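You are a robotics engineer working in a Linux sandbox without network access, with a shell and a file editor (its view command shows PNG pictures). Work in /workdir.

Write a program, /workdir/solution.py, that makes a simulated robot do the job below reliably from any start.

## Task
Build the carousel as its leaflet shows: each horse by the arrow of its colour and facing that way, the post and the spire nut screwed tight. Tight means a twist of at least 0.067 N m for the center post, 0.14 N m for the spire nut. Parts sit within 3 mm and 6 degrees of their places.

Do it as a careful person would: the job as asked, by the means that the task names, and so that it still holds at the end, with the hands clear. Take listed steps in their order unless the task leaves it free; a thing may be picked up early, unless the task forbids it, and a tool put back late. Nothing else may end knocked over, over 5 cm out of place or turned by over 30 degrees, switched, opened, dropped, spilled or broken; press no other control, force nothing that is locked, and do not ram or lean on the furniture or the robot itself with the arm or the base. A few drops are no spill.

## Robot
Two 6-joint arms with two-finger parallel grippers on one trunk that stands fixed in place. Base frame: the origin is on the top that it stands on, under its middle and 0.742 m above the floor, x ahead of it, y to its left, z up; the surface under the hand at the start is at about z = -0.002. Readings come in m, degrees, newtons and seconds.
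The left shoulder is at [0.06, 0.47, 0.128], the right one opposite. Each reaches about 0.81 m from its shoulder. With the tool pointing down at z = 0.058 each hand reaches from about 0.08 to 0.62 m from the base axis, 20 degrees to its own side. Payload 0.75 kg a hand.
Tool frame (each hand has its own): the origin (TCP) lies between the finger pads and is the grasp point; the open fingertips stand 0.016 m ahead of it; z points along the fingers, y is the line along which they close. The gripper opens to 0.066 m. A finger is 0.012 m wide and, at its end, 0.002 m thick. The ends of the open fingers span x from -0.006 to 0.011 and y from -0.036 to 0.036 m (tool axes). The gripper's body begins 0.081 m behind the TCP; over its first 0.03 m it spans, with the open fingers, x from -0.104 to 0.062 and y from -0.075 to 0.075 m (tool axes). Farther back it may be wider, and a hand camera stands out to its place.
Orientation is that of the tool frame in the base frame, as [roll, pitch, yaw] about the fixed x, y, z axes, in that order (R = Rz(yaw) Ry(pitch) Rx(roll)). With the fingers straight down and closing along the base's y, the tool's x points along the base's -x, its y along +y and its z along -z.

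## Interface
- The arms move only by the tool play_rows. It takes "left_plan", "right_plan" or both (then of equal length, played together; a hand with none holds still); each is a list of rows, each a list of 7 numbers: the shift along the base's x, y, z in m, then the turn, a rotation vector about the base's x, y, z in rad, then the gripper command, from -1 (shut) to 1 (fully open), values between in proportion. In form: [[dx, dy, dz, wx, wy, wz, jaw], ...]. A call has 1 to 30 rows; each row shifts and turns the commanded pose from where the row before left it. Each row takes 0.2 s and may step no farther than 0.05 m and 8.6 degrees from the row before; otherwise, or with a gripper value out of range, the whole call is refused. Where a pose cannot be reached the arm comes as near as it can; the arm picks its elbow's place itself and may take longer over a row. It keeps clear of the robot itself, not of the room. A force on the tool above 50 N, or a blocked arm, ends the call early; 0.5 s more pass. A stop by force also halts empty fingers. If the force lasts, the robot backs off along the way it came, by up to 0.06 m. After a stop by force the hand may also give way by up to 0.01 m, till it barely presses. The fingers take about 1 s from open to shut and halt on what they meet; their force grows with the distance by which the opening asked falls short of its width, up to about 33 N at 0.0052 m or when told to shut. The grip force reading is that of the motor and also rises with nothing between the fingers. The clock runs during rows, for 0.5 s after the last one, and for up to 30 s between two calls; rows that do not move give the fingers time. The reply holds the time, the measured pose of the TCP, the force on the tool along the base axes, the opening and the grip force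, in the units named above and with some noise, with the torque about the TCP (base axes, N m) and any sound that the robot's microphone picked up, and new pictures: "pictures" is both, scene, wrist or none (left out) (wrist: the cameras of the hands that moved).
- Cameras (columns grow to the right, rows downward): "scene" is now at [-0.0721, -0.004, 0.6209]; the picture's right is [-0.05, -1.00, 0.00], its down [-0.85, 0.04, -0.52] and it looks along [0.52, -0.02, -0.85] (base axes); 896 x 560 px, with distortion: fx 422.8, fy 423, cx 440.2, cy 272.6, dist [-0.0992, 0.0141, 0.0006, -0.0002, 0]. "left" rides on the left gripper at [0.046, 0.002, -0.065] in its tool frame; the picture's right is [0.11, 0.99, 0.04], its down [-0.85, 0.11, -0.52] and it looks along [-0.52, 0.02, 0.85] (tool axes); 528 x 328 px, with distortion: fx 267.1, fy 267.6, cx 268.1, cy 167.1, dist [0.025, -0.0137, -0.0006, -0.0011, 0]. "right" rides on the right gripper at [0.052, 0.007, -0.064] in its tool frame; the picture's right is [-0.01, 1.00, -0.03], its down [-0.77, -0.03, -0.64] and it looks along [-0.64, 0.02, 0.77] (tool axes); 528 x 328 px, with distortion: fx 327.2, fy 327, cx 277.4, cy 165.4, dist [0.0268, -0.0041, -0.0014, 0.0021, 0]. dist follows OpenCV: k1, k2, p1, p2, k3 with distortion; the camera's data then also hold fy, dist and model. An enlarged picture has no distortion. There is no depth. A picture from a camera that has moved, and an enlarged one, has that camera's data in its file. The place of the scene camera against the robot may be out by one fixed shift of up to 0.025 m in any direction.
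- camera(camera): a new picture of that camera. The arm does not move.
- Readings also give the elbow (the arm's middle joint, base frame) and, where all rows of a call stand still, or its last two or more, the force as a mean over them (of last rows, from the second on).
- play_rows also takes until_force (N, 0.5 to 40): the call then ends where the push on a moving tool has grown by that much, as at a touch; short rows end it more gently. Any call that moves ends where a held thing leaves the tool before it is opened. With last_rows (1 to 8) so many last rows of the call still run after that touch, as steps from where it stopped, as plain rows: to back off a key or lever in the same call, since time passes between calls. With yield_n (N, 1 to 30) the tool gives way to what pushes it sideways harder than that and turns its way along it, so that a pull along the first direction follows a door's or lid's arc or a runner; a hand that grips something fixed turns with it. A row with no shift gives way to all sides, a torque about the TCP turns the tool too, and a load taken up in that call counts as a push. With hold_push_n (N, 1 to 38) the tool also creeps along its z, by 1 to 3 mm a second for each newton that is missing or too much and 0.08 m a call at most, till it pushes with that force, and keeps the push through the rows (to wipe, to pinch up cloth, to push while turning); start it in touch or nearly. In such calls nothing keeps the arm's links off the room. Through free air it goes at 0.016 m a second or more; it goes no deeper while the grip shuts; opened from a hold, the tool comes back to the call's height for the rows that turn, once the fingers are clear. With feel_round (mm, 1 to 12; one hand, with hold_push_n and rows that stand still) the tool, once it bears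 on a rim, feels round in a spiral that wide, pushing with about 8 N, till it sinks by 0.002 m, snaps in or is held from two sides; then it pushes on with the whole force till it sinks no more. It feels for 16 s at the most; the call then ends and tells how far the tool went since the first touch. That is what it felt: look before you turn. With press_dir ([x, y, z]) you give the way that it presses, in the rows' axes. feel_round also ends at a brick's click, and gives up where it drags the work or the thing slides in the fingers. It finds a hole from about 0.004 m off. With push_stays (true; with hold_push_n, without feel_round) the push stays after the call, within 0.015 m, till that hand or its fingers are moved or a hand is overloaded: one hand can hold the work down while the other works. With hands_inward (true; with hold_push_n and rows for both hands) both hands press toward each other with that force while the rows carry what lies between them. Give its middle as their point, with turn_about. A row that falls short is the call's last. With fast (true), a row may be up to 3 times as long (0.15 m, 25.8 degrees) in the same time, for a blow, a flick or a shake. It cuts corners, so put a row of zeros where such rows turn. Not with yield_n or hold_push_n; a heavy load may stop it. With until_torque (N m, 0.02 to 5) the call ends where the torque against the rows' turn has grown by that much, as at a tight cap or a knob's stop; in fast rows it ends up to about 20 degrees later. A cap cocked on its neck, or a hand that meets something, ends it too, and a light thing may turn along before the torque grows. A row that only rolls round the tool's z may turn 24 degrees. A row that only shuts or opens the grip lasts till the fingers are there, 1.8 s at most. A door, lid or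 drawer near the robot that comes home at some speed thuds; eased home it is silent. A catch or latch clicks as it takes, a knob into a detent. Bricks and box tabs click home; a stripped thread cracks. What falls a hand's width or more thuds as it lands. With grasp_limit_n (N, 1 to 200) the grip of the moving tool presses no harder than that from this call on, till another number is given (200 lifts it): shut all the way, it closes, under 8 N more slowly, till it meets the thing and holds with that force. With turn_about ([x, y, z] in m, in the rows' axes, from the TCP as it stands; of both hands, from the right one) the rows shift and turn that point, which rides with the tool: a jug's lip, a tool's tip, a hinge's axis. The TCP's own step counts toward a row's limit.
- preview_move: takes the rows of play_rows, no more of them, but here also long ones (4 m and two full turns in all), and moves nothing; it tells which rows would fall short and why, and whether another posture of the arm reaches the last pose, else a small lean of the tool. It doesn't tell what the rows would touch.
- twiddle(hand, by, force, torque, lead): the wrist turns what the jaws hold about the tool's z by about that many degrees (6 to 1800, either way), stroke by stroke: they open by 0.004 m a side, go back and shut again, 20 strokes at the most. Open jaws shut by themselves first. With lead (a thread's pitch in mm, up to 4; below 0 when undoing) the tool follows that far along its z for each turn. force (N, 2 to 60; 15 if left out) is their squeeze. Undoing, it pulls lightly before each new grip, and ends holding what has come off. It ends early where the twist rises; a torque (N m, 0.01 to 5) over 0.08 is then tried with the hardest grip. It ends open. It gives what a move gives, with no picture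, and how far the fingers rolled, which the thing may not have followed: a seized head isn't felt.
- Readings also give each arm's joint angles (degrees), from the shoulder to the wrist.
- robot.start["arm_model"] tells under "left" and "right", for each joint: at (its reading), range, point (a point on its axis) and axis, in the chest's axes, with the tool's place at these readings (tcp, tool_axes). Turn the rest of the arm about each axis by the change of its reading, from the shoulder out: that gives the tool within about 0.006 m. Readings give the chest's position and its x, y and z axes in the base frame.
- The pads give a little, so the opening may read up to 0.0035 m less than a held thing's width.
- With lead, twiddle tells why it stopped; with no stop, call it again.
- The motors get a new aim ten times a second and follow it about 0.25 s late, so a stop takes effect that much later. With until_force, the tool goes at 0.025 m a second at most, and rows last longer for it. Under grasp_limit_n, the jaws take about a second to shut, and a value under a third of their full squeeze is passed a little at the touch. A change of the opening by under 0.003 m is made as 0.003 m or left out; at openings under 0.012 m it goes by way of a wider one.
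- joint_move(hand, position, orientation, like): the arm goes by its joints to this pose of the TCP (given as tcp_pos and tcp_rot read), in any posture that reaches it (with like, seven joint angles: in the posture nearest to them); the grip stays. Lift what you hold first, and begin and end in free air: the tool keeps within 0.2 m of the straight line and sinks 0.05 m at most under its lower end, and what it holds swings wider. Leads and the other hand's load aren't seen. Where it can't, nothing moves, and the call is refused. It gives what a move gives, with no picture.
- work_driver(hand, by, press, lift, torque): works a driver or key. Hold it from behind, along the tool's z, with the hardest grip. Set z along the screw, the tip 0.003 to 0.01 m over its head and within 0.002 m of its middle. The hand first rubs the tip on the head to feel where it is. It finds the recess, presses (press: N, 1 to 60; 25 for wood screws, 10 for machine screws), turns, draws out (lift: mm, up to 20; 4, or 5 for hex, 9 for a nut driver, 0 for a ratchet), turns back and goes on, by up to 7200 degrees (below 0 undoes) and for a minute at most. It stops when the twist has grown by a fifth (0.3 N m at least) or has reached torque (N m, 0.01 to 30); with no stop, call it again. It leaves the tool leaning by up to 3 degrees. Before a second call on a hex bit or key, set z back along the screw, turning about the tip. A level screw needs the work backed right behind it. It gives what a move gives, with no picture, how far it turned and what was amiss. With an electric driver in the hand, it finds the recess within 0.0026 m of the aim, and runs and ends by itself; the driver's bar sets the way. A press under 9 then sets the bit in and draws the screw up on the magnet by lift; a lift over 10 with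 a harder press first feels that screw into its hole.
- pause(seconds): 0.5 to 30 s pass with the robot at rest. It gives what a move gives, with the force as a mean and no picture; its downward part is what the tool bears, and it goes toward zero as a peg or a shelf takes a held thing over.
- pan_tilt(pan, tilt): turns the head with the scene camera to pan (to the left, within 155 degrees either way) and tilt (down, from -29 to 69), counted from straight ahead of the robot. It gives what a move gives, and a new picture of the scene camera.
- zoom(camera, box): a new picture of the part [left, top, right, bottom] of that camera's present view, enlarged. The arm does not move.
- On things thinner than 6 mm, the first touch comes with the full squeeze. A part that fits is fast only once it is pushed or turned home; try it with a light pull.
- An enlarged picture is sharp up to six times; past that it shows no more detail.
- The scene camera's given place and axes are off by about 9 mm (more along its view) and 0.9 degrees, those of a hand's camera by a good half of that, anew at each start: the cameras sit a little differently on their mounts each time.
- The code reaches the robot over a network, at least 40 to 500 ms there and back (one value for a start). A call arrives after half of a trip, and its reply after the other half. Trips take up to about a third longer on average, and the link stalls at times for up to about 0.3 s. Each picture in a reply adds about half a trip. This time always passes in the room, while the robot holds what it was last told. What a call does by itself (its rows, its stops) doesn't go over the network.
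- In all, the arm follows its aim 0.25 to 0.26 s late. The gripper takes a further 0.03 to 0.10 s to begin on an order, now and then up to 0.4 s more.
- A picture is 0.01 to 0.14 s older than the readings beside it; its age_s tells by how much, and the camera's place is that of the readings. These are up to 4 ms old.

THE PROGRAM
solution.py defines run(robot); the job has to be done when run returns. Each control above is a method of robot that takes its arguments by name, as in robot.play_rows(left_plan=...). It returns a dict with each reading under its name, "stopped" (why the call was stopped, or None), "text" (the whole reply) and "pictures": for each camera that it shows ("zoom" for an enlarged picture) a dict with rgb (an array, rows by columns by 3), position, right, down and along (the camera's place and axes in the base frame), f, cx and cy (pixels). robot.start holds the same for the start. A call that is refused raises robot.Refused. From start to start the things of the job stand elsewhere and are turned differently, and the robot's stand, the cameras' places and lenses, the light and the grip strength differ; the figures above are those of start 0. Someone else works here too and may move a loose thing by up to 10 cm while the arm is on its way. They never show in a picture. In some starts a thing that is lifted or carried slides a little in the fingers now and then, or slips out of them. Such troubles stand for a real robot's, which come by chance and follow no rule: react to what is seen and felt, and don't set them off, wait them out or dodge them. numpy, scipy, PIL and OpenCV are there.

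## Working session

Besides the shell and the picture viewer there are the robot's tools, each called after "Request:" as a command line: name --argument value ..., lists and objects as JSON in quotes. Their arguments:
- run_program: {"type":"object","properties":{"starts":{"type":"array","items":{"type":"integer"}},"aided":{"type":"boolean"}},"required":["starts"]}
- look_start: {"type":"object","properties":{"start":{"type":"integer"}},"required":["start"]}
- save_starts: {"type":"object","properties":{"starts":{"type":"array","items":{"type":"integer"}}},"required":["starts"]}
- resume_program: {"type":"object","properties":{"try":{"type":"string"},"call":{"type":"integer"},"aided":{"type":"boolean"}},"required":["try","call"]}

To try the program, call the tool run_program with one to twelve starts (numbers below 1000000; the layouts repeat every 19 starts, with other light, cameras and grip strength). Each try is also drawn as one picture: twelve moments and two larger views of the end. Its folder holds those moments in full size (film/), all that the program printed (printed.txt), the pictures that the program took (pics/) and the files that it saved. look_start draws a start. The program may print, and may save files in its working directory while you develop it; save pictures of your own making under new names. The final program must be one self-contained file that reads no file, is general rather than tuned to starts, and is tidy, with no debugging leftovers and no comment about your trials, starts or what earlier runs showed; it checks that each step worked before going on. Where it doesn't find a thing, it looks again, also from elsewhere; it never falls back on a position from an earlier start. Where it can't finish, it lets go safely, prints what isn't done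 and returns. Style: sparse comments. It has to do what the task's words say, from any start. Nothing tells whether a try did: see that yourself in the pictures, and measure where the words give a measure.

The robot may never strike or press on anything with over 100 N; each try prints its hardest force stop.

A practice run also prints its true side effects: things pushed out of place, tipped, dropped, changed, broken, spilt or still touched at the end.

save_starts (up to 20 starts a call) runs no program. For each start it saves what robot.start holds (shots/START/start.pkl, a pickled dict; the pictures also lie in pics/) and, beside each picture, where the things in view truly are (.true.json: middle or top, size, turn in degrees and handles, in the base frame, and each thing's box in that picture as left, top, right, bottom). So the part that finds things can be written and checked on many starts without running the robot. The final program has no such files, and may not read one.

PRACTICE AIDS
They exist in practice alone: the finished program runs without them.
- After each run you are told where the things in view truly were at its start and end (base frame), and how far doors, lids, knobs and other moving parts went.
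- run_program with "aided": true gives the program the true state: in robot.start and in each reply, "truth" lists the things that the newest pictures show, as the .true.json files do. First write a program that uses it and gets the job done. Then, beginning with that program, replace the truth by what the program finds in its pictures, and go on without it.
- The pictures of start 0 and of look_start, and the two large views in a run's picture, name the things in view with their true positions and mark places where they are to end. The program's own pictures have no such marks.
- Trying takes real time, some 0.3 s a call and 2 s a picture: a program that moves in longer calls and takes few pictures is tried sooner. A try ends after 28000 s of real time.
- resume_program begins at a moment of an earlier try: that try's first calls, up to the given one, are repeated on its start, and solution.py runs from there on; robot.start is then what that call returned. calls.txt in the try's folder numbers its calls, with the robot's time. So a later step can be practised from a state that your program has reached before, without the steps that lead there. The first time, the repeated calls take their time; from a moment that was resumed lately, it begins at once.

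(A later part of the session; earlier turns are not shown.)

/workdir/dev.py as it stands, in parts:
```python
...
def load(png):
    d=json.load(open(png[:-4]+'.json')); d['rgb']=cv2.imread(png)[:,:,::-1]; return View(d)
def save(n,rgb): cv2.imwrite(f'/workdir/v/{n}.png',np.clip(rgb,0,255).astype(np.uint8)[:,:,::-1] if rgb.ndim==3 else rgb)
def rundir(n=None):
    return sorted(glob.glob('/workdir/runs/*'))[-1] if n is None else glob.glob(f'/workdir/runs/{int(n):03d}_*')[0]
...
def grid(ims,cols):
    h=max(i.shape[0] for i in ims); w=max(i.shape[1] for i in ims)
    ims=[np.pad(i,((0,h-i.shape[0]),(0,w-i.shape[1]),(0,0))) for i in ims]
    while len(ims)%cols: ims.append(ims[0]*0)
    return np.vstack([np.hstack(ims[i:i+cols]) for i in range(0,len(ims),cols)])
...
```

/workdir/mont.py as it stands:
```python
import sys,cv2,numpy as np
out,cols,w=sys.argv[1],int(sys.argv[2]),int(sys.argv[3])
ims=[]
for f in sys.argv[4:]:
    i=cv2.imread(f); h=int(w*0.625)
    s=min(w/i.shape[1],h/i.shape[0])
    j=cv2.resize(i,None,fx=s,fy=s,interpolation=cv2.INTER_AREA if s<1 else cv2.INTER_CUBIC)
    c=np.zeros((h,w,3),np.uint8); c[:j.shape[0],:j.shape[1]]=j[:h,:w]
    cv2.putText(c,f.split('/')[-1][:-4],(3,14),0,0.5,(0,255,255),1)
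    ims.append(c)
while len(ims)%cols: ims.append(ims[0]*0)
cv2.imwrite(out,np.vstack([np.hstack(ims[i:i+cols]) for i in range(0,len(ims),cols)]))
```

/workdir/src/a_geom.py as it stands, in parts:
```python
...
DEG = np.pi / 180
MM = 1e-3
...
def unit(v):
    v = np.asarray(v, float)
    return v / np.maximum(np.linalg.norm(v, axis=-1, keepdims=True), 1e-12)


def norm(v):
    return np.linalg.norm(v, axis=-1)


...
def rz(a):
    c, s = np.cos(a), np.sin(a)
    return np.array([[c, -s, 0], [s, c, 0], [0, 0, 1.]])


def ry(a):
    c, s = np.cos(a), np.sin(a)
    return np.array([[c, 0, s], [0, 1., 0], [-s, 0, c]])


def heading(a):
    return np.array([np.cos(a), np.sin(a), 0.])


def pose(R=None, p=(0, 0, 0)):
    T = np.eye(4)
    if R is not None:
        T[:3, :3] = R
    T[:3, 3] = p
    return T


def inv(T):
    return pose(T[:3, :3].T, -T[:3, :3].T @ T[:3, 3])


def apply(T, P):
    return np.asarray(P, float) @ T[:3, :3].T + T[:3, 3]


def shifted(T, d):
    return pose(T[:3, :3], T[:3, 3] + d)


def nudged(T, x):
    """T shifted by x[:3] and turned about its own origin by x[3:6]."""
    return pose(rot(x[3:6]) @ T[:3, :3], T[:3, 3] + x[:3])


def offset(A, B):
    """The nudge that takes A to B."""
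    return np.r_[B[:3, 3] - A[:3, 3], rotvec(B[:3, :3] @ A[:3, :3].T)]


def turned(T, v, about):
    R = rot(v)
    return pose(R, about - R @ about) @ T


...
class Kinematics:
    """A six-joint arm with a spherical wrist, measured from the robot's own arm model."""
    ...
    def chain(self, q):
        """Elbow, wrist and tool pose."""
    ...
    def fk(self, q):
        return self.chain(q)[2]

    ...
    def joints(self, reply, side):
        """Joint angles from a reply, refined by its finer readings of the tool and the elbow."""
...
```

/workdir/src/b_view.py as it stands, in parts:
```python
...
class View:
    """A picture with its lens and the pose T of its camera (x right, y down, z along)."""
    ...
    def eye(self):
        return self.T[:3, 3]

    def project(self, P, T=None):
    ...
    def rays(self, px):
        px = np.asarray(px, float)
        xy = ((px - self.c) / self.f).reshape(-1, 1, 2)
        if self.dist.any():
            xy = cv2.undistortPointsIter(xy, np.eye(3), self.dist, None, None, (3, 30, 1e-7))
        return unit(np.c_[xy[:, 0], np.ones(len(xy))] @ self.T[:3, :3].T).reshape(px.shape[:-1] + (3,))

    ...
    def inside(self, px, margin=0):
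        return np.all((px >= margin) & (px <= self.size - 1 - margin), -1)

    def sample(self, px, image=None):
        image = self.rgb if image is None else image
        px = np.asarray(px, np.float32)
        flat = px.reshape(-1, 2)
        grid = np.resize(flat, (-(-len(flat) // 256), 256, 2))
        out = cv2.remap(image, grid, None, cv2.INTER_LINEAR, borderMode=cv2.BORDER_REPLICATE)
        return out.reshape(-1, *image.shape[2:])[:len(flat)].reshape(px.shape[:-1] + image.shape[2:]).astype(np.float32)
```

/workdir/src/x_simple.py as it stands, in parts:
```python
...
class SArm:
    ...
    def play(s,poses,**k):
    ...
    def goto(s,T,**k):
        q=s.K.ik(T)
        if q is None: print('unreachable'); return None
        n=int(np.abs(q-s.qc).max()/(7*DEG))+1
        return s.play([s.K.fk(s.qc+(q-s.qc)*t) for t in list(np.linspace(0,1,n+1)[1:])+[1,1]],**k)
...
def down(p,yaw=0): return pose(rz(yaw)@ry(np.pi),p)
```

```bash
cd /workdir; cat > src/c_shape.py <<'E'


# ---------------------------------------------------------------- shapes and their edges

class Lathe:
    """A solid of revolution. The profile (radius, height) runs from below, round the outside, to the top."""

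    def __init__(self, profile, step=2., rings=None, lines=()):
        self.profile = np.array(profile, float)
        self.step = step
        self.rings = range(1, len(profile) - 1) if rings is None else rings
        self.lines = lines
        self.T = np.eye(4)
        d = np.diff(self.profile, axis=0)
        self.normals = unit(np.c_[d[:, 1], -d[:, 0]])

    def edges(self, eye):
        circles = [(*self.profile[i], self.normals[max(i - 1, 0):i + 1]) for i in self.rings]
        for r, z, normals in circles + [(r, z, [(1, 0)]) for r, z in self.lines]:
            a = np.linspace(0, 2 * np.pi, int(np.clip(2 * np.pi * r / self.step, 20, 90)), endpoint=False)
            out = np.c_[np.cos(a), np.sin(a), 0 * a]
            P = r * out + z * Z
            facing = np.max([np.sum((n[0] * out + n[1] * Z) * unit(eye - P), 1) for n in normals], 0) > .03
            yield P[facing], np.cross(Z, out)[facing]
        for a, b, n in zip(self.profile, self.profile[1:], self.normals):
            c = (n[0] * a[0] - n[1] * (eye[2] - a[1])) / (n[0] * norm(eye[:2]) + 1e-9)
            if n[0] > .05 and abs(c) < .95 and norm(b - a) > 1.5:
                count = int(np.clip(norm(b - a) / self.step, 3, 30))
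                rs, zs = (a + np.outer((np.arange(count) + .5) / count, b - a)).T
                for sign in (-1, 1):
                    out = heading(np.arctan2(eye[1], eye[0]) + sign * np.arccos(c))
                    P = np.outer(rs, out) + np.outer(zs, Z)
                    yield P, np.tile(unit(P[-1] - P[0]), (count, 1))

    def depth(self, P):
        """Roughly how deep the points lie inside; below zero outside."""
        best = np.full(P.shape[:-1], -1e3)
        r, z = np.hypot(P[..., 0], P[..., 1]), P[..., 2]
        for a, b, n in zip(self.profile, self.profile[1:], self.normals):
            if n[0] > .05:
                side = (a[0] - r) * n[0] + (a[1] - z) * n[1]
                best = np.maximum(best, np.minimum(side, np.minimum(z - a[1], b[1] - z) + .1))
        return best


class Block:
    def __init__(self, low, high, step=2., drawn=True):
        self.mid, self.half = np.add(low, high) / 2, np.subtract(high, low) / 2
        self.step, self.drawn = step, drawn
        self.T = np.eye(4)

    def edges(self, eye):
        for i, a, b in itertools.product(range(3 * self.drawn), (-1, 1), (-1, 1)):
            u, v, w = np.roll(np.eye(3), -i, 0)
            mid = self.mid + (a * v + b * w) * self.half
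            count = int(2 * self.half[i] / self.step)
            if count > 1 and max(a * v @ unit(eye - mid), b * w @ unit(eye - mid)) > .05:
                t = (2 * np.arange(count) + 1) / count - 1
                yield mid + np.outer(t * self.half[i], u), np.tile(u, (count, 1))

    def depth(self, P):
        return np.min(self.half - np.abs(P - self.mid), -1)


class Outline:
    """A flat figure on a top face."""

    def __init__(self, corners, step=2.):
        self.corners = np.c_[corners, np.zeros(len(corners))]
        self.step = step
        self.T = np.eye(4)

    def edges(self, eye):
        for a, b in zip(self.corners, np.roll(self.corners, -1, 0)):
            count = max(1, int(norm(b - a) / self.step))
            if eye[2] > 0:
                yield a + np.outer((np.arange(count) + 1) / (count + 1), b - a), np.tile(unit(b - a), (count, 1))

    depth = None


def placed(piece, T):
    twin = object.__new__(type(piece))
    twin.__dict__.update(piece.__dict__, T=T @ piece.T)
    return twin


class Shape:
    """Pieces in the kit's nominal millimetres. Shape.mm is such a millimetre in metres."""
    mm = MM

    def __init__(self, *pieces):
        self.pieces = pieces

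    def depth(self, T, P):
        local = apply(inv(T), P) / self.mm
        return self.mm * np.max([p.depth(apply(inv(p.T), local)) for p in self.pieces if p.depth], 0)

    def hides(self, T, P, eye):
        steps = np.r_[.7, 1.5, 2.5, np.arange(4, 30, 2.), np.arange(30, 200, 4.)] * MM
        return self.depth(T, P[:, None] + steps[:, None] * unit(eye - P)[:, None]).max(1) > .15 * MM

    def edges(self, T, eye):
        """Visible edge points and their tangents, in the shape's own frame."""
        local = apply(inv(T), eye) / self.mm
        found = [(apply(p.T, P), D @ p.T[:3, :3].T) for p in self.pieces for P, D in p.edges(apply(inv(p.T), local))]
        P, D = (np.concatenate(a) for a in zip(*found))
        seen = ~self.hides(np.eye(4), P * self.mm, local * self.mm)
        return P[seen] * self.mm, D[seen]
E
cat > src/d_kit.py <<'E'


# ---------------------------------------------------------------- the kit

COLOURS = ["black", "pink", "green", "white", "blue", "yellow"]
SLOT_RADIUS = 52
ARROW = [(60, -16), (66, -16), (66, 4), (70, 4), (63, 18), (56, 4), (60, 4)]
SLOT = [(49.7, -5.3), (54.3, -5.3), (54.3, 5.3), (49.7, 5.3)]
MARKS = [placed(Outline(c, 2.5), pose(rz(i * 60 * DEG))) for i in range(6) for c in (ARROW, SLOT)]
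BASE = Shape(Lathe([(75, -10), (75, 0), (0, 0)]), *MARKS)
E
cat > src/e_fit.py <<'E'


# ---------------------------------------------------------------- fitting shapes to pictures

class Sight:
    """The edges of one shape as one view should show them."""

    def __init__(self, shape, T, view, hidden=None):
        self.view = view
        P, D = shape.edges(T, view.eye)
        keep = view.inside(view.project(apply(T, P)), 3) & (apply(inv(view.T) @ T, P)[:, 2] > .02)
        if hidden and keep.any():
            keep[keep] = ~hidden(apply(T, P[keep]), view)
        self.P, self.D = P[keep], D[keep]
        self.px_per_m = view.f[0] / max(norm(apply(T, P.mean(0)) - view.eye), .02) if len(P) else 1.

    def lay(self, T):
        px = self.view.project(apply(T, self.P))
        along = unit(self.view.project(apply(T, self.P + 1e-4 * self.D)) - px)
        return px, along[:, ::-1] * [1, -1]

    def probe(self, T, reach):
        """Collect the picture's edges that cross each point's normal within reach pixels."""
        self.px, self.n = self.lay(T)
        t = np.arange(-np.ceil(reach) - 1, np.ceil(reach) + 1.1, .5)
        e = edge_strength(self.view.sample(self.px[:, None] + t[:, None] * self.n[:, None], gradients(self.view)),
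                          self.n[:, None])
        a, b, c = e[:, :-2], e[:, 1:-1], e[:, 2:]
        peak = (b > a) & (b >= c) & (b > .4 * ndimage.maximum_filter1d(b, 13, axis=1))
        best = np.argsort(-b * peak, 1)[:, :4]
        place = t[1:-1] + .25 * (a - c) / np.minimum(a - 2 * b + c, -1e-9) * peak
        self.at = np.take_along_axis(place, best, 1)
        self.clear = np.take_along_axis(clearness(b) * peak, best, 1)

    def pull(self, T, sigma):
        """Each point's distance to its likely edge, the weight of that, and its change with a nudge of T."""
        W = apply(T, self.P)
        px = self.view.project(W)
        r = self.at - np.sum((px - self.px) * self.n, 1)[:, None]
        w = self.clear * np.exp(-.5 * (r / sigma) ** 2)
        total = w.sum(1) + 1e-9
        g = np.stack([np.sum((self.view.project(W + 1e-5 * e) - px) * self.n, 1) / 1e-5 for e in np.eye(3)], 1)
        return (w * r).sum(1) / total, np.minimum(total, 1), np.c_[g, np.cross(W - T[:3, 3], g)]


def gradients(view, shrink=1):
    """The colour structure tensor of a view, in units of its grain."""
    cache = view.__dict__.setdefault("tensors", {})
    if shrink not in cache:
        image = np.sqrt(view.rgb.astype(np.float32) + 8)
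        if shrink > 1:
            image = cv2.resize(image, None, fx=1 / shrink, fy=1 / shrink, interpolation=cv2.INTER_AREA)
        image = cv2.GaussianBlur(image, (0, 0), .7)
        image = 2 * image - image.mean(2, keepdims=True)
        gx, gy = cv2.Scharr(image, -1, 1, 0) / 32, cv2.Scharr(image, -1, 0, 1) / 32
        tensor = np.dstack([(gx * gx).sum(2), (gx * gy).sum(2), (gy * gy).sum(2)])
        cache[shrink] = tensor / np.float32(np.median(tensor[..., 0] + tensor[..., 2]) + .03 ** 2)
    return cache[shrink]


def edge_strength(tensor, n):
    x, y = n[..., 0], n[..., 1]
    across = tensor[..., 0] * x * x + 2 * tensor[..., 1] * x * y + tensor[..., 2] * y * y
    return np.sqrt(np.maximum(across - 2.5 * (tensor[..., 0] + tensor[..., 2] - across), 0))


def clearness(strength):
    return strength ** 3 / (strength ** 3 + 2.5 ** 3)


def edge_maps(view, shrink):
    """For twelve directions, how clearly an edge of that direction runs near each pixel."""
    cache = view.__dict__.setdefault("maps", {})
    if shrink not in cache:
        maps = []
        for i in range(12):
            e = edge_strength(gradients(view, shrink), heading(i * np.pi / 12).astype(np.float32))
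            e = cv2.GaussianBlur(clearness(e / 1.5), (0, 0), 1)
            maps.append(e - .7 * cv2.GaussianBlur(e, (0, 0), 5))
        cache[shrink] = np.array(maps)
    return cache[shrink]


def slide(sight, T, reach, shrink):
    """Scores of the shape's outline shifted over the picture by up to reach shrunk pixels."""
    maps = edge_maps(sight.view, shrink)
    px, n = sight.lay(T)
    bins = np.round(np.arctan2(n[:, 1], n[:, 0]) * 12 / np.pi).astype(int) % 12
    score = np.zeros((2 * reach + 1,) * 2, np.float32)
    for (x, y), k in zip(np.round((px + .5) / shrink - .5).astype(int) - reach, bins):
        part = maps[k, max(y, 0):max(y + 2 * reach + 1, 0), max(x, 0):max(x + 2 * reach + 1, 0)]
        score[max(-y, 0):, max(-x, 0):][:part.shape[0], :part.shape[1]] += part
    return score / max(len(px), 1)


def stiffness(shift, turn, axes=np.eye(3)):
    """Inverse covariance of a nudge from its standard deviations along the given axes."""
    A = np.kron(np.eye(2), axes)
    return A @ np.diag(np.r_[np.ones(3) * shift, np.ones(3) * turn] ** -2.) @ A.T


class Fit:
    """The pose of a shape that suits its edges in the views, and a prior belief, best."""

    def __init__(self, shape, T, views, prior, reach=2 * MM, hidden=None, start=None):
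        self.T = T if start is None else start
        self.info = prior
        for coarse in (True, False):
            self.sights = [Sight(shape, self.T, v, hidden) for v in views]
            sights = [s for s in self.sights if len(s.P) > 5]
            for stage in ((1, .5) if coarse else (.2, 0)):
                wide = [max(stage * reach * s.px_per_m / 2, 1.2) for s in sights]
                for s, w in zip(sights, wide):
                    s.probe(self.T, 2.5 * w)
                for k in (1, 1, .8, .7, .6, .6):
                    H, g = prior.copy(), prior @ offset(self.T, T)
                    for s, w in zip(sights, wide):
                        r, s.weight, J = s.pull(self.T, k * w)
                        W = s.weight / (1 + (.15 * MM * s.px_per_m) ** 2 + (k * w) ** 2)
                        H += J.T @ (J * W[:, None])
                        g += J.T @ (W * r)
                    self.T, self.info = nudged(self.T, np.linalg.solve(H, g)), H
        self.shares = [s.weight.mean() if s in sights else 0. for s in self.sights]
        self.support = sum(s.weight.sum() for s in sights)
        self.share = self.support / max(sum(len(s.P) for s in sights), 1)
        d = offset(T, self.T)
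        self.strain = d @ prior @ d

    def doubt(self, point=(0, 0, 0)):
        """Standard deviations of a point of the shape along the world's axes."""
        J = np.c_[np.eye(3), np.cross(np.eye(3), self.T[:3, :3] @ point).T]
        return np.sqrt(np.diag(J @ np.linalg.solve(self.info, J.T)))


def seek(shape, T, view, prior, reach, grain, variants=None, hidden=None, tries=3):
    """Search one view for the shape within reach of T, with edges blurred to grain, and fit the best finds."""
    finds = []
    for V in variants or [T]:
        sight = Sight(shape, V, view, hidden)
        if len(sight.P) > 10:
            shrink = int(np.clip(round(grain * view.f[0] / norm(T[:3, 3] - view.eye)), 1, 8))
            cells = int(reach * sight.px_per_m / shrink) + 1
            score = slide(sight, V, cells, shrink)
            middle = apply(V, sight.P.mean(0))
            peaks = np.argwhere(score == ndimage.maximum_filter(score, 7))
            for y, x in sorted(peaks, key=lambda p: -score[tuple(p)])[:tries]:
                ray = view.rays(view.project(middle) + (np.array([x, y]) - cells) * shrink)
                across = (np.eye(3) - np.outer(ray, ray)) / (.1 * MM) ** 2
                step = np.linalg.solve(across + prior[:3, :3], across @ (view.eye - middle))
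                finds.append((score[y, x], shifted(V, step)))
    finds.sort(key=lambda f: -f[0])
    starts = [V for score, V in finds[:tries] if score >= .7 * finds[0][0]] or [T]
    fits = [Fit(shape, T, [view], prior, 3 * grain, hidden, V) for V in starts]
    return max(fits, key=lambda f: f.share * f.support - .1 * f.strain)
E
cat >> dev.py <<'E'
def draw(fit,k=1.5,crop=False,size=420):
    out=[]
    for s in fit.sights:
        px=s.view.project(apply(fit.T,s.P)); o=np.zeros(2); kk=k; sz=tuple((s.view.size*k).astype(int))
        if crop and len(px)>3:
            c=(px.min(0)+px.max(0))/2; w=np.ptp(px,axis=0).max()*1.25+10; kk=size/w; o=c-w/2; sz=(size,size)
        im=cv2.warpAffine(s.view.rgb,np.array([[kk,0,-o[0]*kk],[0,kk,-o[1]*kk]]),sz,flags=cv2.INTER_CUBIC)
        w=getattr(s,'weight',np.zeros(len(px)))
        for p,a in zip((px-o)*kk,w): cv2.circle(im,tuple(np.round(p*16).astype(int)),14,(0,255,0) if a>.5 else (255,0,255),-1,cv2.LINE_AA,4)
        cv2.putText(im,'%.2f n%d'%(w.mean() if len(w) else 0,len(w)),(3,14),0,.5,(255,255,0))
        out.append(im)
    return out
def view_of(r): return View(list(r['pictures'].values())[0])
E
cat > t.py <<'E'
from dev import *
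for run in (5,6):
    LOG=pickle.load(open(rundir(run)+'/log.pkl','rb'))
    tb=[t for t in LOG[0][3]['truth'] if t['name']=='carousel base'][0]
    Shape.mm=MM*tb['size'][0]/.160
    B=pose(rz((tb['yaw']+120)*DEG),np.r_[tb['centre'][:2],tb['foot_top_z'][1]-.012]-heading((tb['yaw']+90)*DEG)*.008)
    ims=[];out=[]
    for tag,cam,box,r in LOG:
        if tag=='base' or tag[0]=='cal':
            v=view_of(r); t=time.time(); ray=unit(B[:3,3]-v.eye)
            var=[shifted(turned(B,ray*a*DEG,B[:3,3]),ray*d) for a in (-4,0,4) for d in (-.02,0,.02)]
            f=seek(BASE,B,v,stiffness(.03,.1),.05,2*MM,var)
            print(cam,'%.2f %d'%(f.share,f.support),offset(B,f.T)*np.r_[[1e3]*3,[1/DEG]*3],'%.1f'%(time.time()-t)) if len(ims)%4==0 else 0
            ims+=draw(f,crop=True,size=220); out.append((cam,tag,{k:x for k,x in r.items() if k!='pictures'},v.told,f.T,f.info,f.share))
    pickle.dump((LOG[0][3],B,out),open(f'cal{run}.pkl','wb'))
    save('a',grid(ims[:32],8))
E
python3 t.py
```

```text
scene 0.82 289 [ 20.06   3.26 -10.74  -0.09  -0.43  -0.45] 0.2
left 0.84 295 [ -1.01 -10.3   -8.32  -1.99   1.16   0.42] 0.2
left 0.86 294 [-1.44 -9.61 -8.27 -1.39  0.9   0.9 ] 0.1
left 0.83 290 [-2.98 -9.05 -7.13 -0.75  1.07  0.91] 0.2
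left 0.86 302 [-0.93 -4.18 -9.74 -0.12 -0.41  0.97] 0.2
left 0.76 259 [  2.13  -2.59 -10.48  -1.08  -0.5    0.51] 0.2
left 0.84 288 [ 0.32 -7.33 -9.85 -1.73 -0.36  1.09] 0.2
right 0.83 255 [ 8.1   9.53 15.96 -4.98 -5.14  5.06] 0.1
right 0.87 292 [  4.46 -11.99  -5.8   -0.99  -3.04   5.8 ] 0.2
right 0.86 304 [-0.78 -9.45 -8.7  -1.68 -5.21  6.07] 0.2
right 0.78 265 [ 1.06 -6.92 -6.36 -1.86 -5.22  6.22] 0.2
right 0.80 283 [ 8.59 -8.93 -8.43 -2.56 -5.27  5.72] 0.3
right 0.76 252 [ 9.29 -4.86 -2.18 -3.63 -5.07  6.16] 0.1Traceback (most recent call last):
  File "/workdir/t.py", line 3, in <module>
    LOG=pickle.load(open(rundir(run)+'/log.pkl','rb'))
                         ~~~~~~^^^^^
  File "/workdir/dev.py", line 8, in rundir
    return sorted(glob.glob('/workdir/runs/*'))[-1] if n is None else glob.glob(f'/workdir/runs/{int(n):03d}_*')[0]
                                                                      ~~~~~~~~~~~~~~~~~~~~~~~~~~~~~~~~~~~~~~~~~~^^^
IndexError: list index out of range
```

View /workdir/v/a.png

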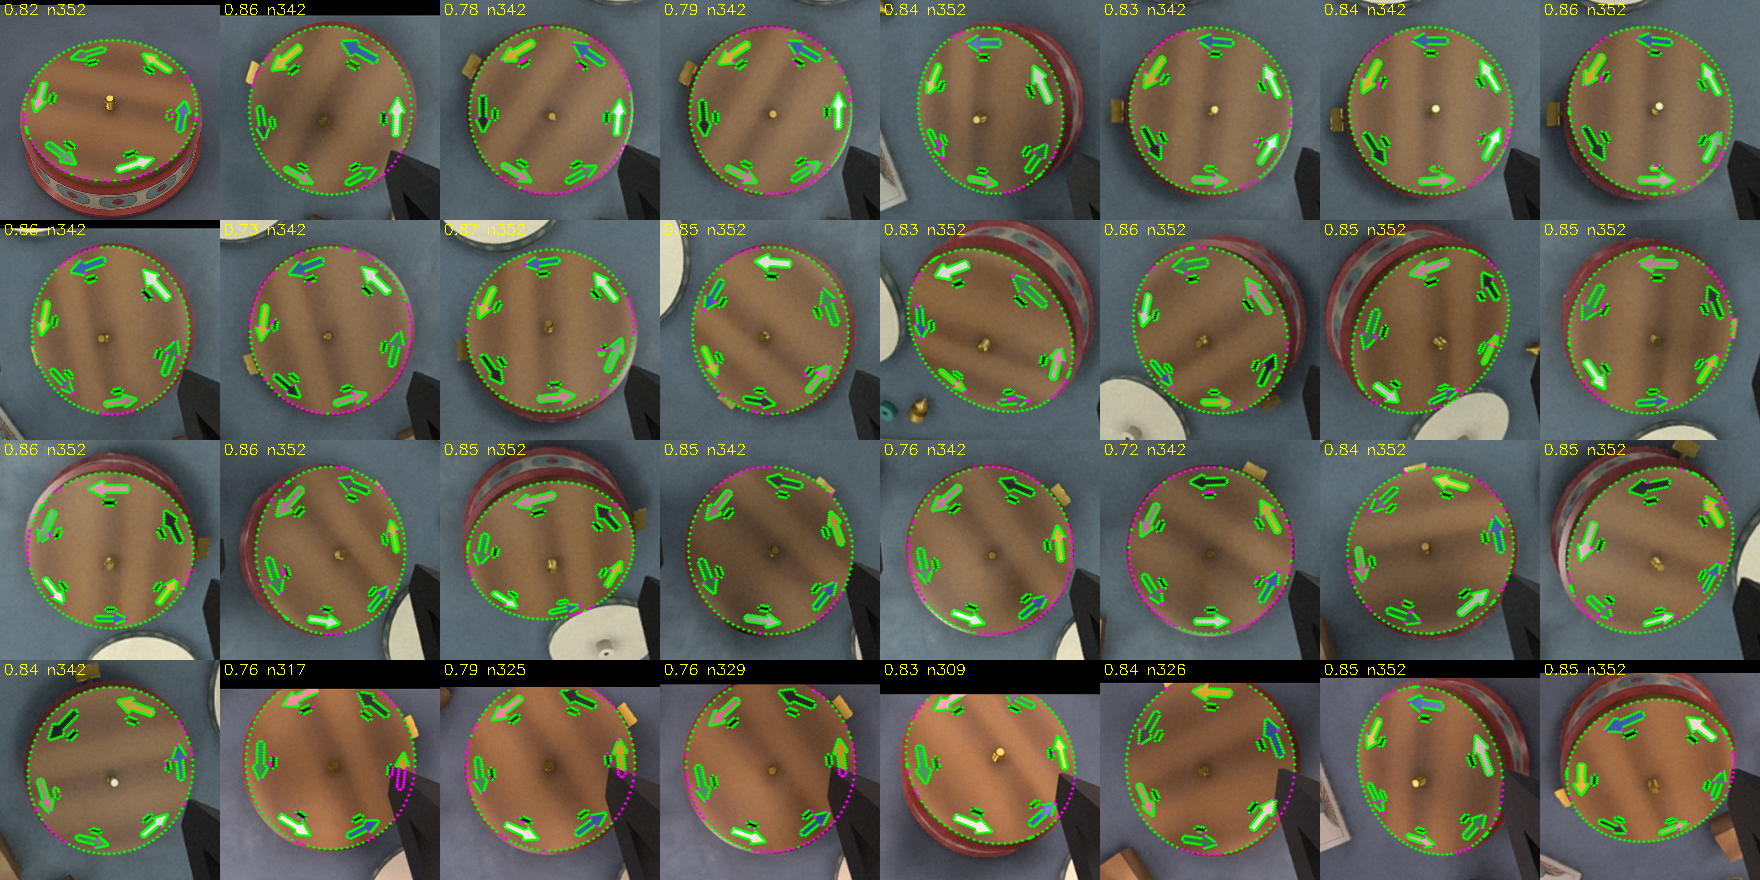

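```bash
cd /workdir; sed -i 's#^def rundir(n=None):#def rundir(n=None,s="*"):#; s#{int(n):03d}_\*#{int(n):03d}_start{s}#' dev.py; cat > t.py <<'E'
from dev import *
for run in (0,16):
    LOG=pickle.load(open(rundir(5,run)+'/log.pkl','rb'))
    tb=[t for t in LOG[0][3]['truth'] if t['name']=='carousel base'][0]
    Shape.mm=MM*tb['size'][0]/.160
    B=pose(rz((tb['yaw']+120)*DEG),np.r_[tb['centre'][:2],tb['foot_top_z'][1]-.012]-heading((tb['yaw']+90)*DEG)*.008)
    ims=[];out=[];res={}
    for tag,cam,box,r in LOG:
        if tag=='base' or tag[0]=='cal':
            v=view_of(r); t=time.time(); ray=unit(B[:3,3]-v.eye)
            var=[shifted(turned(B,ray*a*DEG,B[:3,3]),ray*d) for a in (-4,0,4) for d in (-.02,0,.02)]
            f=seek(BASE,B,v,stiffness(.03,.1),.05,2*MM,var)
            f=Fit(Shape(Lathe([(75, -10), (75, 0), (0, 0)],rings=[]),*MARKS),f.T,[v],stiffness(.03,.1),1*MM)
            s=Sight(BASE,f.T,v); s.probe(f.T,4); rr,w,J=s.pull(f.T,1.5)
            for P,D,r_,w_,j in zip(s.P/Shape.mm,s.D,rr,w,J):
                if w_<.5 or abs(D[2])>.5: continue
                n=np.cross(D,Z); e=r_/(j[:3]@f.T[:3,:3]@n)/Shape.mm
                Rr=rz(-np.round(np.arctan2(P[1],P[0])/(60*DEG))*60*DEG)
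                key='rim' if norm(P)>74 else (int(round(np.arctan2(*(Rr@n)[1::-1])/DEG))%360,round(abs(float(P@n)),1))
                res.setdefault((cam,key),[]).append(e)
            out.append((cam,tag,{k:x for k,x in r.items() if k!='pictures'},v.told,f.T,f.info,f.share))
    for cam in ('scene','left','right'): print(cam,' '.join(f'{k[1]}:{np.median(e):.2f}' for k,e in res.items() if k[0]==cam))
    print(min(o[-1] for o in out))
    pickle.dump((LOG[0][3],B,out),open(f'cal{run}.pkl','wb'))
E
python3 t.py
cat > t2.py <<'E'
from dev import *
def frames(K,q):
    R0=rz(q[0]); R1=R0@ry(q[1]+q[2]); R2=R1@rz(q[3]); e,w,T=K.chain(q)
    return np.array([Z,R0[:,1],R0[:,1],R1[:,2],R2[:,1],T[:3,2]]),np.array([K.shoulder,K.shoulder,e,w,w,w]),e,w,T
def grav(K,q):
    A,P,e,w,T=frames(K,q)
    ms=[(.8,K.shoulder+.7*(e-K.shoulder),2),(.75,e+.55*(w-e),3),(.8,w+.1*T[:3,2]-.01*T[:3,0],6)]
    return np.array([sum(A[j]@np.cross(c-P[j],-9.8*m*Z) for m,c,n in ms if j<n) for j in range(6)])
for run in (0,16):
    st,B,out=pickle.load(open(f'cal{run}.pkl','rb'))
    Ks={s:Kinematics(st,s) for s in ('left','right')}
    D=[]
    for cam,tag,r,told,T,info,sh in out:
        if cam=='scene': continue
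        K=Ks[cam]; q=K.joints(r,cam); D.append((cam,q,inv(K.fk(q))@told,inv(told)@T,grav(K,q),tag[1]-q))
    M={s:[d[2] for d in D if d[0]==s] for s in Ks}
    print('mount spread',[np.std([offset(M[s][0],m) for m in M[s]],0)*1e3 for s in Ks])
    for name,sg in [('off',[3,1e-4,1e-4,1e-4,1e-4]),('off+grav',[3,1,1e-4,1e-4,1e-4]),('+signgrav',[3,1,1,1e-4,1e-4]),('+lag',[3,1,1,1,1e-4]),('+gain',[3,1,1,1,2])]:
        def res(x,show=False):
            Bt=nudged(B,x[:6]*[1,1,1,0,0,1]); o=[]
            for cam,q,m,CB,g,lag in D:
                p=x[7:].reshape(2,6,6)[int(cam=='right')]
                C=Ks[cam].fk(q+p[1]+p[2]*g+p[3]*np.tanh(g/.05)+p[4]*np.tanh(lag/.002)+p[5]*(q-[0,0,1.5,0,1.5,0]))@nudged(m,p[0])
                o.append(offset(Bt,C@pose(CB[:3,:3],CB[:3,3]*(1+x[6]))))
            o=np.array(o)/np.r_[[MM]*3,[DEG]*3]
            if show: return o
            pr=np.r_[[.005]*3,[.01]*3,np.repeat(sg,6)*DEG]
            return np.r_[(o/[.5,.5,.5,.15,.15,.1]).ravel(),x[7:]/np.tile(pr,2),x[3:5]]
        x=np.zeros(79)
        for it in range(3):
            r0=res(x); J=np.array([(res(x+1e-6*e)-r0)/1e-6 for e in np.eye(79)]).T; x-=np.linalg.lstsq(J,r0,rcond=None)[0]
        o=res(x,1); print(run,name,o[:24].std(0),o[24:].std(0),'B',x[:3]*1e3,'s %.4f'%(1+x[6]))
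        if name in('off+grav','+gain'):
            p=x[7:].reshape(2,6,6)/DEG; p[:,0,:3]*=DEG*1e3; print(np.hstack(p)[:3 if name=='off+grav' else 6])
E
python3 t2.py
```

```text
scene rim:0.35 (270, 16.0):-0.10 (0, 66.0):0.05 (270, 4.0):0.07 (27, 64.4):-0.03 (153, 48.3):-0.02 (180, 60.0):0.01 (270, 5.3):0.04 (0, 54.3):-0.15 (90, 5.3):0.05 (180, 49.7):0.03
left rim:0.50 (270, 16.0):0.20 (0, 66.0):0.10 (27, 64.4):0.11 (153, 48.3):0.18 (180, 60.0):0.10 (270, 5.3):-0.06 (0, 54.3):-0.39 (90, 5.3):-0.14 (180, 49.7):-0.32 (270, 4.0):0.50
right rim:0.43 (270, 16.0):0.10 (0, 66.0):0.12 (270, 4.0):0.36 (27, 64.4):0.10 (153, 48.3):0.14 (180, 60.0):0.12 (270, 5.3):-0.22 (0, 54.3):-0.37 (90, 5.3):-0.23 (180, 49.7):-0.24
0.764534896586086
scene rim:0.35 (270, 16.0):-0.09 (0, 66.0):0.05 (270, 4.0):0.05 (27, 64.4):-0.04 (153, 48.3):0.00 (180, 60.0):0.01 (270, 5.3):-0.06 (0, 54.3):-0.19 (90, 5.3):-0.05 (180, 49.7):-0.06
left rim:0.52 (270, 16.0):0.29 (0, 66.0):0.12 (27, 64.4):0.14 (153, 48.3):0.21 (180, 60.0):0.15 (270, 5.3):-0.10 (0, 54.3):-0.42 (90, 5.3):-0.17 (180, 49.7):-0.32 (270, 4.0):0.46
right rim:0.53 (270, 16.0):0.12 (0, 66.0):0.04 (270, 4.0):0.45 (27, 64.4):0.05 (153, 48.3):0.11 (180, 60.0):0.05 (270, 5.3):0.07 (0, 54.3):-0.37 (90, 5.3):0.02 (180, 49.7):-0.24
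0.8354819085375194Traceback (most recent call last):
  File "/workdir/t2.py", line 15, in <module>
    K=Ks[cam]; q=K.joints(r,cam); D.append((cam,q,inv(K.fk(q))@told,inv(told)@T,grav(K,q),tag[1]-q))
                 ~~~~~~~~^^^^^^^
  File "/workdir/src/a_geom.py", line 153, in joints
    q0 = np.array(reply[side + "_joint angles"])[self.JOINTS] * DEG * self.signs
                  ~~~~~^^^^^^^^^^^^^^^^^^^^^^^^
KeyError: 'left_joint angles'
```

```bash
cd /workdir; sed -i 's/q=K.joints(r,cam);/q=K.ik(told@inv(inv(K.fk(K.joints(st,cam)))@View(st["pictures"][cam]).told),None,0);/' t2.py; sed -i "/mount spread/d" t2.py; python3 t2.py; python3 -c "
import pickle
print(pickle.load(open('cal0.pkl','rb'))[2][1][2].keys())"; python3 mont.py v/a.png 2 800 $(ls runs/005_start16/pics/*zoom*.png | tail -4)
```

```text
dict_keys(['stopped', 'text', 'taken', 'truth'])Traceback (most recent call last):
  File "/workdir/t2.py", line 15, in <module>
    K=Ks[cam]; q=K.ik(told@inv(inv(K.fk(K.joints(st,cam)))@View(st["pictures"][cam]).told),None,0); D.append((cam,q,inv(K.fk(q))@told,inv(told)@T,grav(K,q),tag[1]-q))
                                                                                                                        ~~~~^^^
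  File "/workdir/src/a_geom.py", line 131, in fk
    return self.chain(q)[2]
           ~~~~~~~~~~^^^
  File "/workdir/src/a_geom.py", line 123, in chain
    R = rz(q[0])
           ~^^^
TypeError: 'NoneType' object is not subscriptable
```

View /workdir/v/a.png

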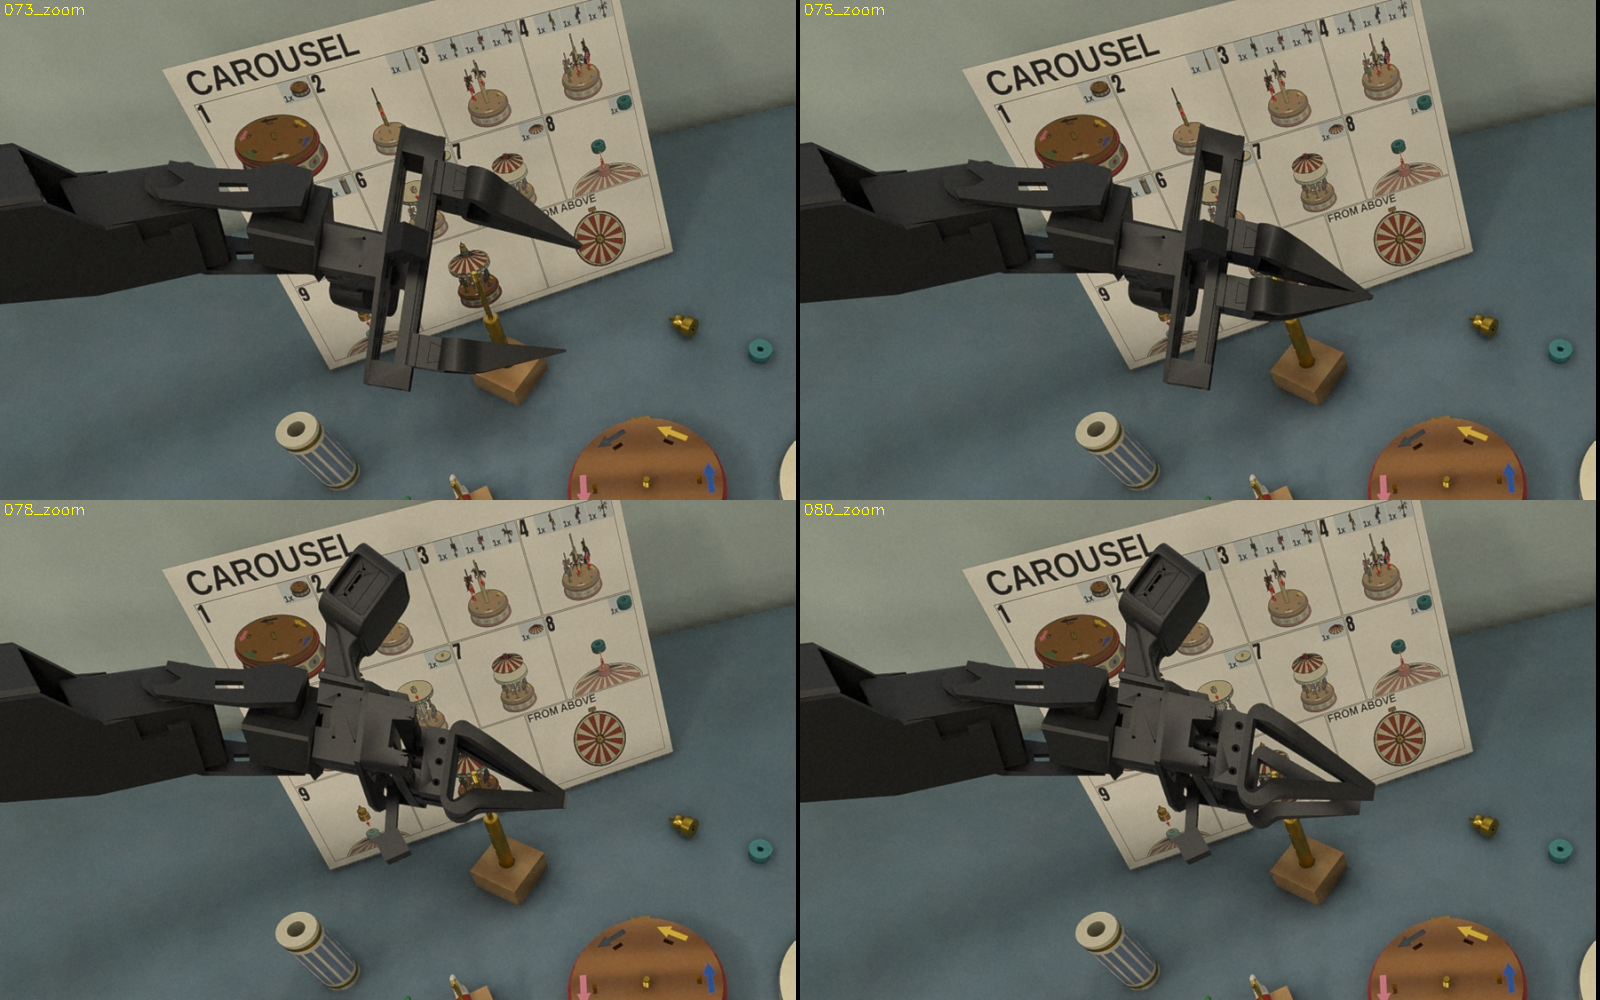

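```bash
cd /workdir; sed -i 's/.told),None,0);/.told),None,-3*DEG);/' t2.py; python3 t2.py
```

```text
0 off [0.23 0.24 0.48 0.15 0.23 0.05] [0.19 0.18 0.26 0.14 0.18 0.05] B [0.41 4.07 0.25] s 1.0077
0 off+grav [0.23 0.23 0.46 0.14 0.22 0.04] [0.18 0.16 0.27 0.14 0.17 0.05] B [-0.18  3.89  1.57] s 1.0048
[[  2.84   2.35 -13.14   0.15  -0.63   0.02  -3.88   7.34  -0.19  -0.27   0.06   0.12]
 [  0.34  -0.04   1.03   0.5    0.76   1.15  -0.69  -0.17   1.05   3.27  -0.7    5.79]
 [ -0.    -0.02  -0.22  -0.25   0.04  -0.83  -0.    -0.02  -0.28  -0.2   -0.05  -0.11]]
0 +signgrav [0.23 0.23 0.46 0.14 0.22 0.04] [0.17 0.17 0.27 0.14 0.17 0.05] B [-0.26  3.84  1.66] s 1.0048
0 +lag [0.25 0.23 0.46 0.14 0.22 0.04] [0.19 0.18 0.28 0.14 0.16 0.05] B [-0.11  3.95  1.73] s 1.0044
0 +gain [0.22 0.28 0.46 0.13 0.21 0.04] [0.15 0.16 0.29 0.13 0.16 0.04] B [-0.56  4.39  1.51] s 1.0052
[[  2.59   2.32 -11.55   0.15  -0.65   0.02  -3.88   7.43   0.07  -0.25   0.08   0.12]
 [  0.76  -0.13   0.73   0.5    1.03   1.12  -0.74  -0.33   0.91   3.3   -0.62   5.82]
 [  0.    -0.06  -0.15   0.09  -0.01  -0.05  -0.     0.03  -0.3   -0.12  -0.14  -0.02]
 [ -0.    -0.01   0.08  -0.    -0.05  -0.09   0.    -0.04   0.1    0.06  -0.07  -0.02]
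 [ -0.02  -0.04  -0.06  -0.05  -0.03  -0.    -0.04  -0.    -0.02  -0.08  -0.02  -0.02]
 [  0.43   0.43   0.17   0.33   0.01   0.02   0.09  -0.33  -0.09   0.2   -0.18   0.  ]]
16 off [0.23 0.31 0.36 0.15 0.21 0.05] [0.17 0.22 0.28 0.15 0.18 0.04] B [-4.06 -1.4   3.36] s 1.0009
16 off+grav [0.26 0.32 0.25 0.13 0.18 0.04] [0.12 0.2  0.22 0.16 0.14 0.04] B [-5.26 -0.85  5.27] s 0.9966
[[ 2.14 -6.53  4.12  0.11  0.02 -0.06 -5.39  4.45  0.09 -0.07 -0.08 -0.1 ]
 [ 1.79 -0.77  0.44 -3.46  4.12 -3.4   1.14  0.04  2.41 -1.46  0.22 -1.12]
 [ 0.    0.05 -0.1  -0.24 -0.37 -0.16  0.   -0.05 -0.62 -0.38  0.19 -0.09]]
16 +signgrav [0.26 0.3  0.25 0.13 0.18 0.04] [0.12 0.21 0.22 0.16 0.14 0.04] B [-5.24 -0.83  5.29] s 0.9964
16 +lag [0.23 0.28 0.26 0.13 0.18 0.04] [0.12 0.2  0.22 0.15 0.14 0.04] B [-5.19 -0.75  5.47] s 0.9964
16 +gain [0.24 0.27 0.27 0.13 0.18 0.04] [0.14 0.15 0.22 0.15 0.14 0.03] B [-5.87 -0.73  5.32] s 0.9983
[[ 2.13 -6.66  4.43  0.12 -0.01 -0.06 -5.11  4.45 -0.05 -0.1  -0.09 -0.09]
 [ 2.01 -1.02  0.54 -3.46  4.23 -3.43  1.03  0.05  1.71 -1.47  0.3  -1.01]
 [-0.    0.1  -0.14 -0.02 -0.17  0.01  0.   -0.06 -0.49 -0.71 -0.36  0.02]
 [ 0.   -0.11  0.06 -0.01 -0.05 -0.04 -0.    0.01  0.19  0.01 -0.04 -0.02]
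 [-0.02  0.   -0.02 -0.01  0.   -0.01  0.01 -0.02  0.    0.01 -0.04  0.01]
 [ 0.21 -0.12  0.12  0.18  0.05  0.01  0.15 -0.05 -0.2  -0.14 -0.41 -0.01]]
```

```bash
cd /workdir
cat > e.py <<'E'
def run(robot):
    L=SArm(robot,'left')
    L.goto(down([.3,.03,.16],1.0))
    def step(j,d,extra=0):
        q=L.qc.copy(); q[j]+=d*DEG; T=L.K.fk(q)
        r=L.play([T]*(1+extra)); LOG.append((j,L.qc.copy(),L.q.copy(),r))
    for j,d,n in ((0,.03,25),(1,.08,35),(2,.06,30),(3,.04,20),(4,.04,20)):
        for s in (-1,1):
            for i in range(n): step(j,s*d)
        for i in range(3): step(j,0,5)
    pickle.dump(LOG,open('log.pkl','wb'))
E
cat src/a_geom.py src/b_view.py src/x_simple.py e.py > solution.py
```

```text
(no output)
```

Request:
run_program --starts '[3,10]' --aided true

```text
start 3: the program ran to its end; ended at 298 s after 276 calls; force stops 0; side effects: none; picture: runs/006_start3/film.png
truly, at the start (base frame, m): carousel base middle [0.295, 0.047, 0.025], turned -74.0 degrees; white carousel horse middle [0.231, 0.245, 0.045], turned -3.0 degrees; blue carousel horse middle [0.236, 0.289, 0.045], turned -5.0 degrees; yellow carousel horse middle [0.244, 0.377, 0.045], turned -5.0 degrees; black carousel horse middle [0.24, 0.333, 0.045], turned -5.0 degrees; pink carousel horse middle [0.227, 0.201, 0.045], turned -5.0 degrees; green carousel horse middle [0.248, 0.421, 0.045], turned -5.0 degrees; mirror drum middle [0.451, 0.077, 0.041], turned -114.0 degrees; ceiling disc middle [0.427, -0.279, 0.007], turned -157.0 degrees; striped canopy middle [0.118, -0.233, 0.012], turned 159.0 degrees; canopy collar middle [0.466, 0.023, -0.003], turned 154.0 degrees; center post middle [0.327, 0.266, 0.08], turned -41.0 degrees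; spire nut middle [0.457, -0.061, 0.001], turned -78.0 degrees; post holder middle [0.327, 0.266, 0.006], turned -124.0 degrees; horse holder middle [0.236, 0.311, 0.0], turned -95.0 degrees; carousel leaflet middle [0.635, 0.067, 0.126], turned -98.0 degrees
truly, at the end (base frame, m): carousel base middle [0.295, 0.047, 0.025], turned -74.0 degrees; white carousel horse middle [0.231, 0.245, 0.045], turned -3.0 degrees; blue carousel horse middle [0.236, 0.289, 0.045], turned -5.0 degrees; yellow carousel horse middle [0.244, 0.377, 0.045], turned -5.0 degrees; black carousel horse middle [0.24, 0.333, 0.045], turned -5.0 degrees; pink carousel horse middle [0.227, 0.201, 0.045], turned -5.0 degrees; green carousel horse middle [0.248, 0.421, 0.045], turned -5.0 degrees; mirror drum middle [0.451, 0.077, 0.041], turned -114.0 degrees; ceiling disc middle [0.427, -0.279, 0.007], turned -157.0 degrees; striped canopy middle [0.118, -0.233, 0.012], turned 159.0 degrees; canopy collar middle [0.466, 0.023, -0.003], turned 154.0 degrees; center post middle [0.327, 0.266, 0.08], turned -41.0 degrees; spire nut middle [0.457, -0.061, 0.001], turned -78.0 degrees; post holder middle [0.327, 0.266, 0.006], turned -124.0 degrees; horse holder middle [0.236, 0.311, 0.0], turned -95.0 degrees; carousel leaflet middle [0.635, 0.067, 0.126], turned -98.0 degrees

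start 10: the program ran to its end; ended at 264 s after 276 calls; force stops 0; side effects: none; picture: runs/006_start10/film.png
truly, at the start (base frame, m): carousel base middle [0.277, -0.019, 0.029], turned -91.0 degrees; white carousel horse middle [0.18, 0.231, 0.049], turned -7.0 degrees; blue carousel horse middle [0.197, 0.359, 0.049], turned -7.0 degrees; yellow carousel horse middle [0.175, 0.188, 0.049], turned -7.0 degrees; black carousel horse middle [0.186, 0.274, 0.049], turned -14.0 degrees; pink carousel horse middle [0.192, 0.317, 0.049], turned -7.0 degrees; green carousel horse middle [0.169, 0.146, 0.049], turned -7.0 degrees; mirror drum middle [0.427, 0.409, 0.045], turned -136.0 degrees; ceiling disc middle [0.282, -0.45, 0.012], turned -107.0 degrees; striped canopy middle [0.159, -0.197, 0.017], turned -92.0 degrees; canopy collar middle [0.412, -0.021, 0.002], turned 7.0 degrees; center post middle [0.316, 0.19, 0.083], turned -71.0 degrees; spire nut middle [0.303, -0.129, 0.006], turned 121.0 degrees; post holder middle [0.316, 0.19, 0.01], turned -69.0 degrees; carousel leaflet middle [0.584, -0.053, 0.121], turned -93.0 degrees; horse holder middle [0.182, 0.253, 0.005], turned -97.0 degrees
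truly, at the end (base frame, m): carousel base middle [0.277, -0.019, 0.029], turned -91.0 degrees; white carousel horse middle [0.18, 0.231, 0.049], turned -7.0 degrees; blue carousel horse middle [0.197, 0.359, 0.049], turned -7.0 degrees; yellow carousel horse middle [0.175, 0.188, 0.049], turned -7.0 degrees; black carousel horse middle [0.186, 0.274, 0.049], turned -14.0 degrees; pink carousel horse middle [0.192, 0.317, 0.049], turned -7.0 degrees; green carousel horse middle [0.169, 0.146, 0.049], turned -7.0 degrees; mirror drum middle [0.427, 0.409, 0.045], turned -136.0 degrees; ceiling disc middle [0.282, -0.45, 0.012], turned -107.0 degrees; striped canopy middle [0.159, -0.197, 0.017], turned -92.0 degrees; canopy collar middle [0.412, -0.021, 0.002], turned 7.0 degrees; center post middle [0.316, 0.19, 0.083], turned -71.0 degrees; spire nut middle [0.303, -0.129, 0.006], turned 121.0 degrees; post holder middle [0.316, 0.19, 0.01], turned -69.0 degrees; horse holder middle [0.182, 0.253, 0.005], turned -97.0 degrees; carousel leaflet middle [0.584, -0.053, 0.121], turned -93.0 degrees
```

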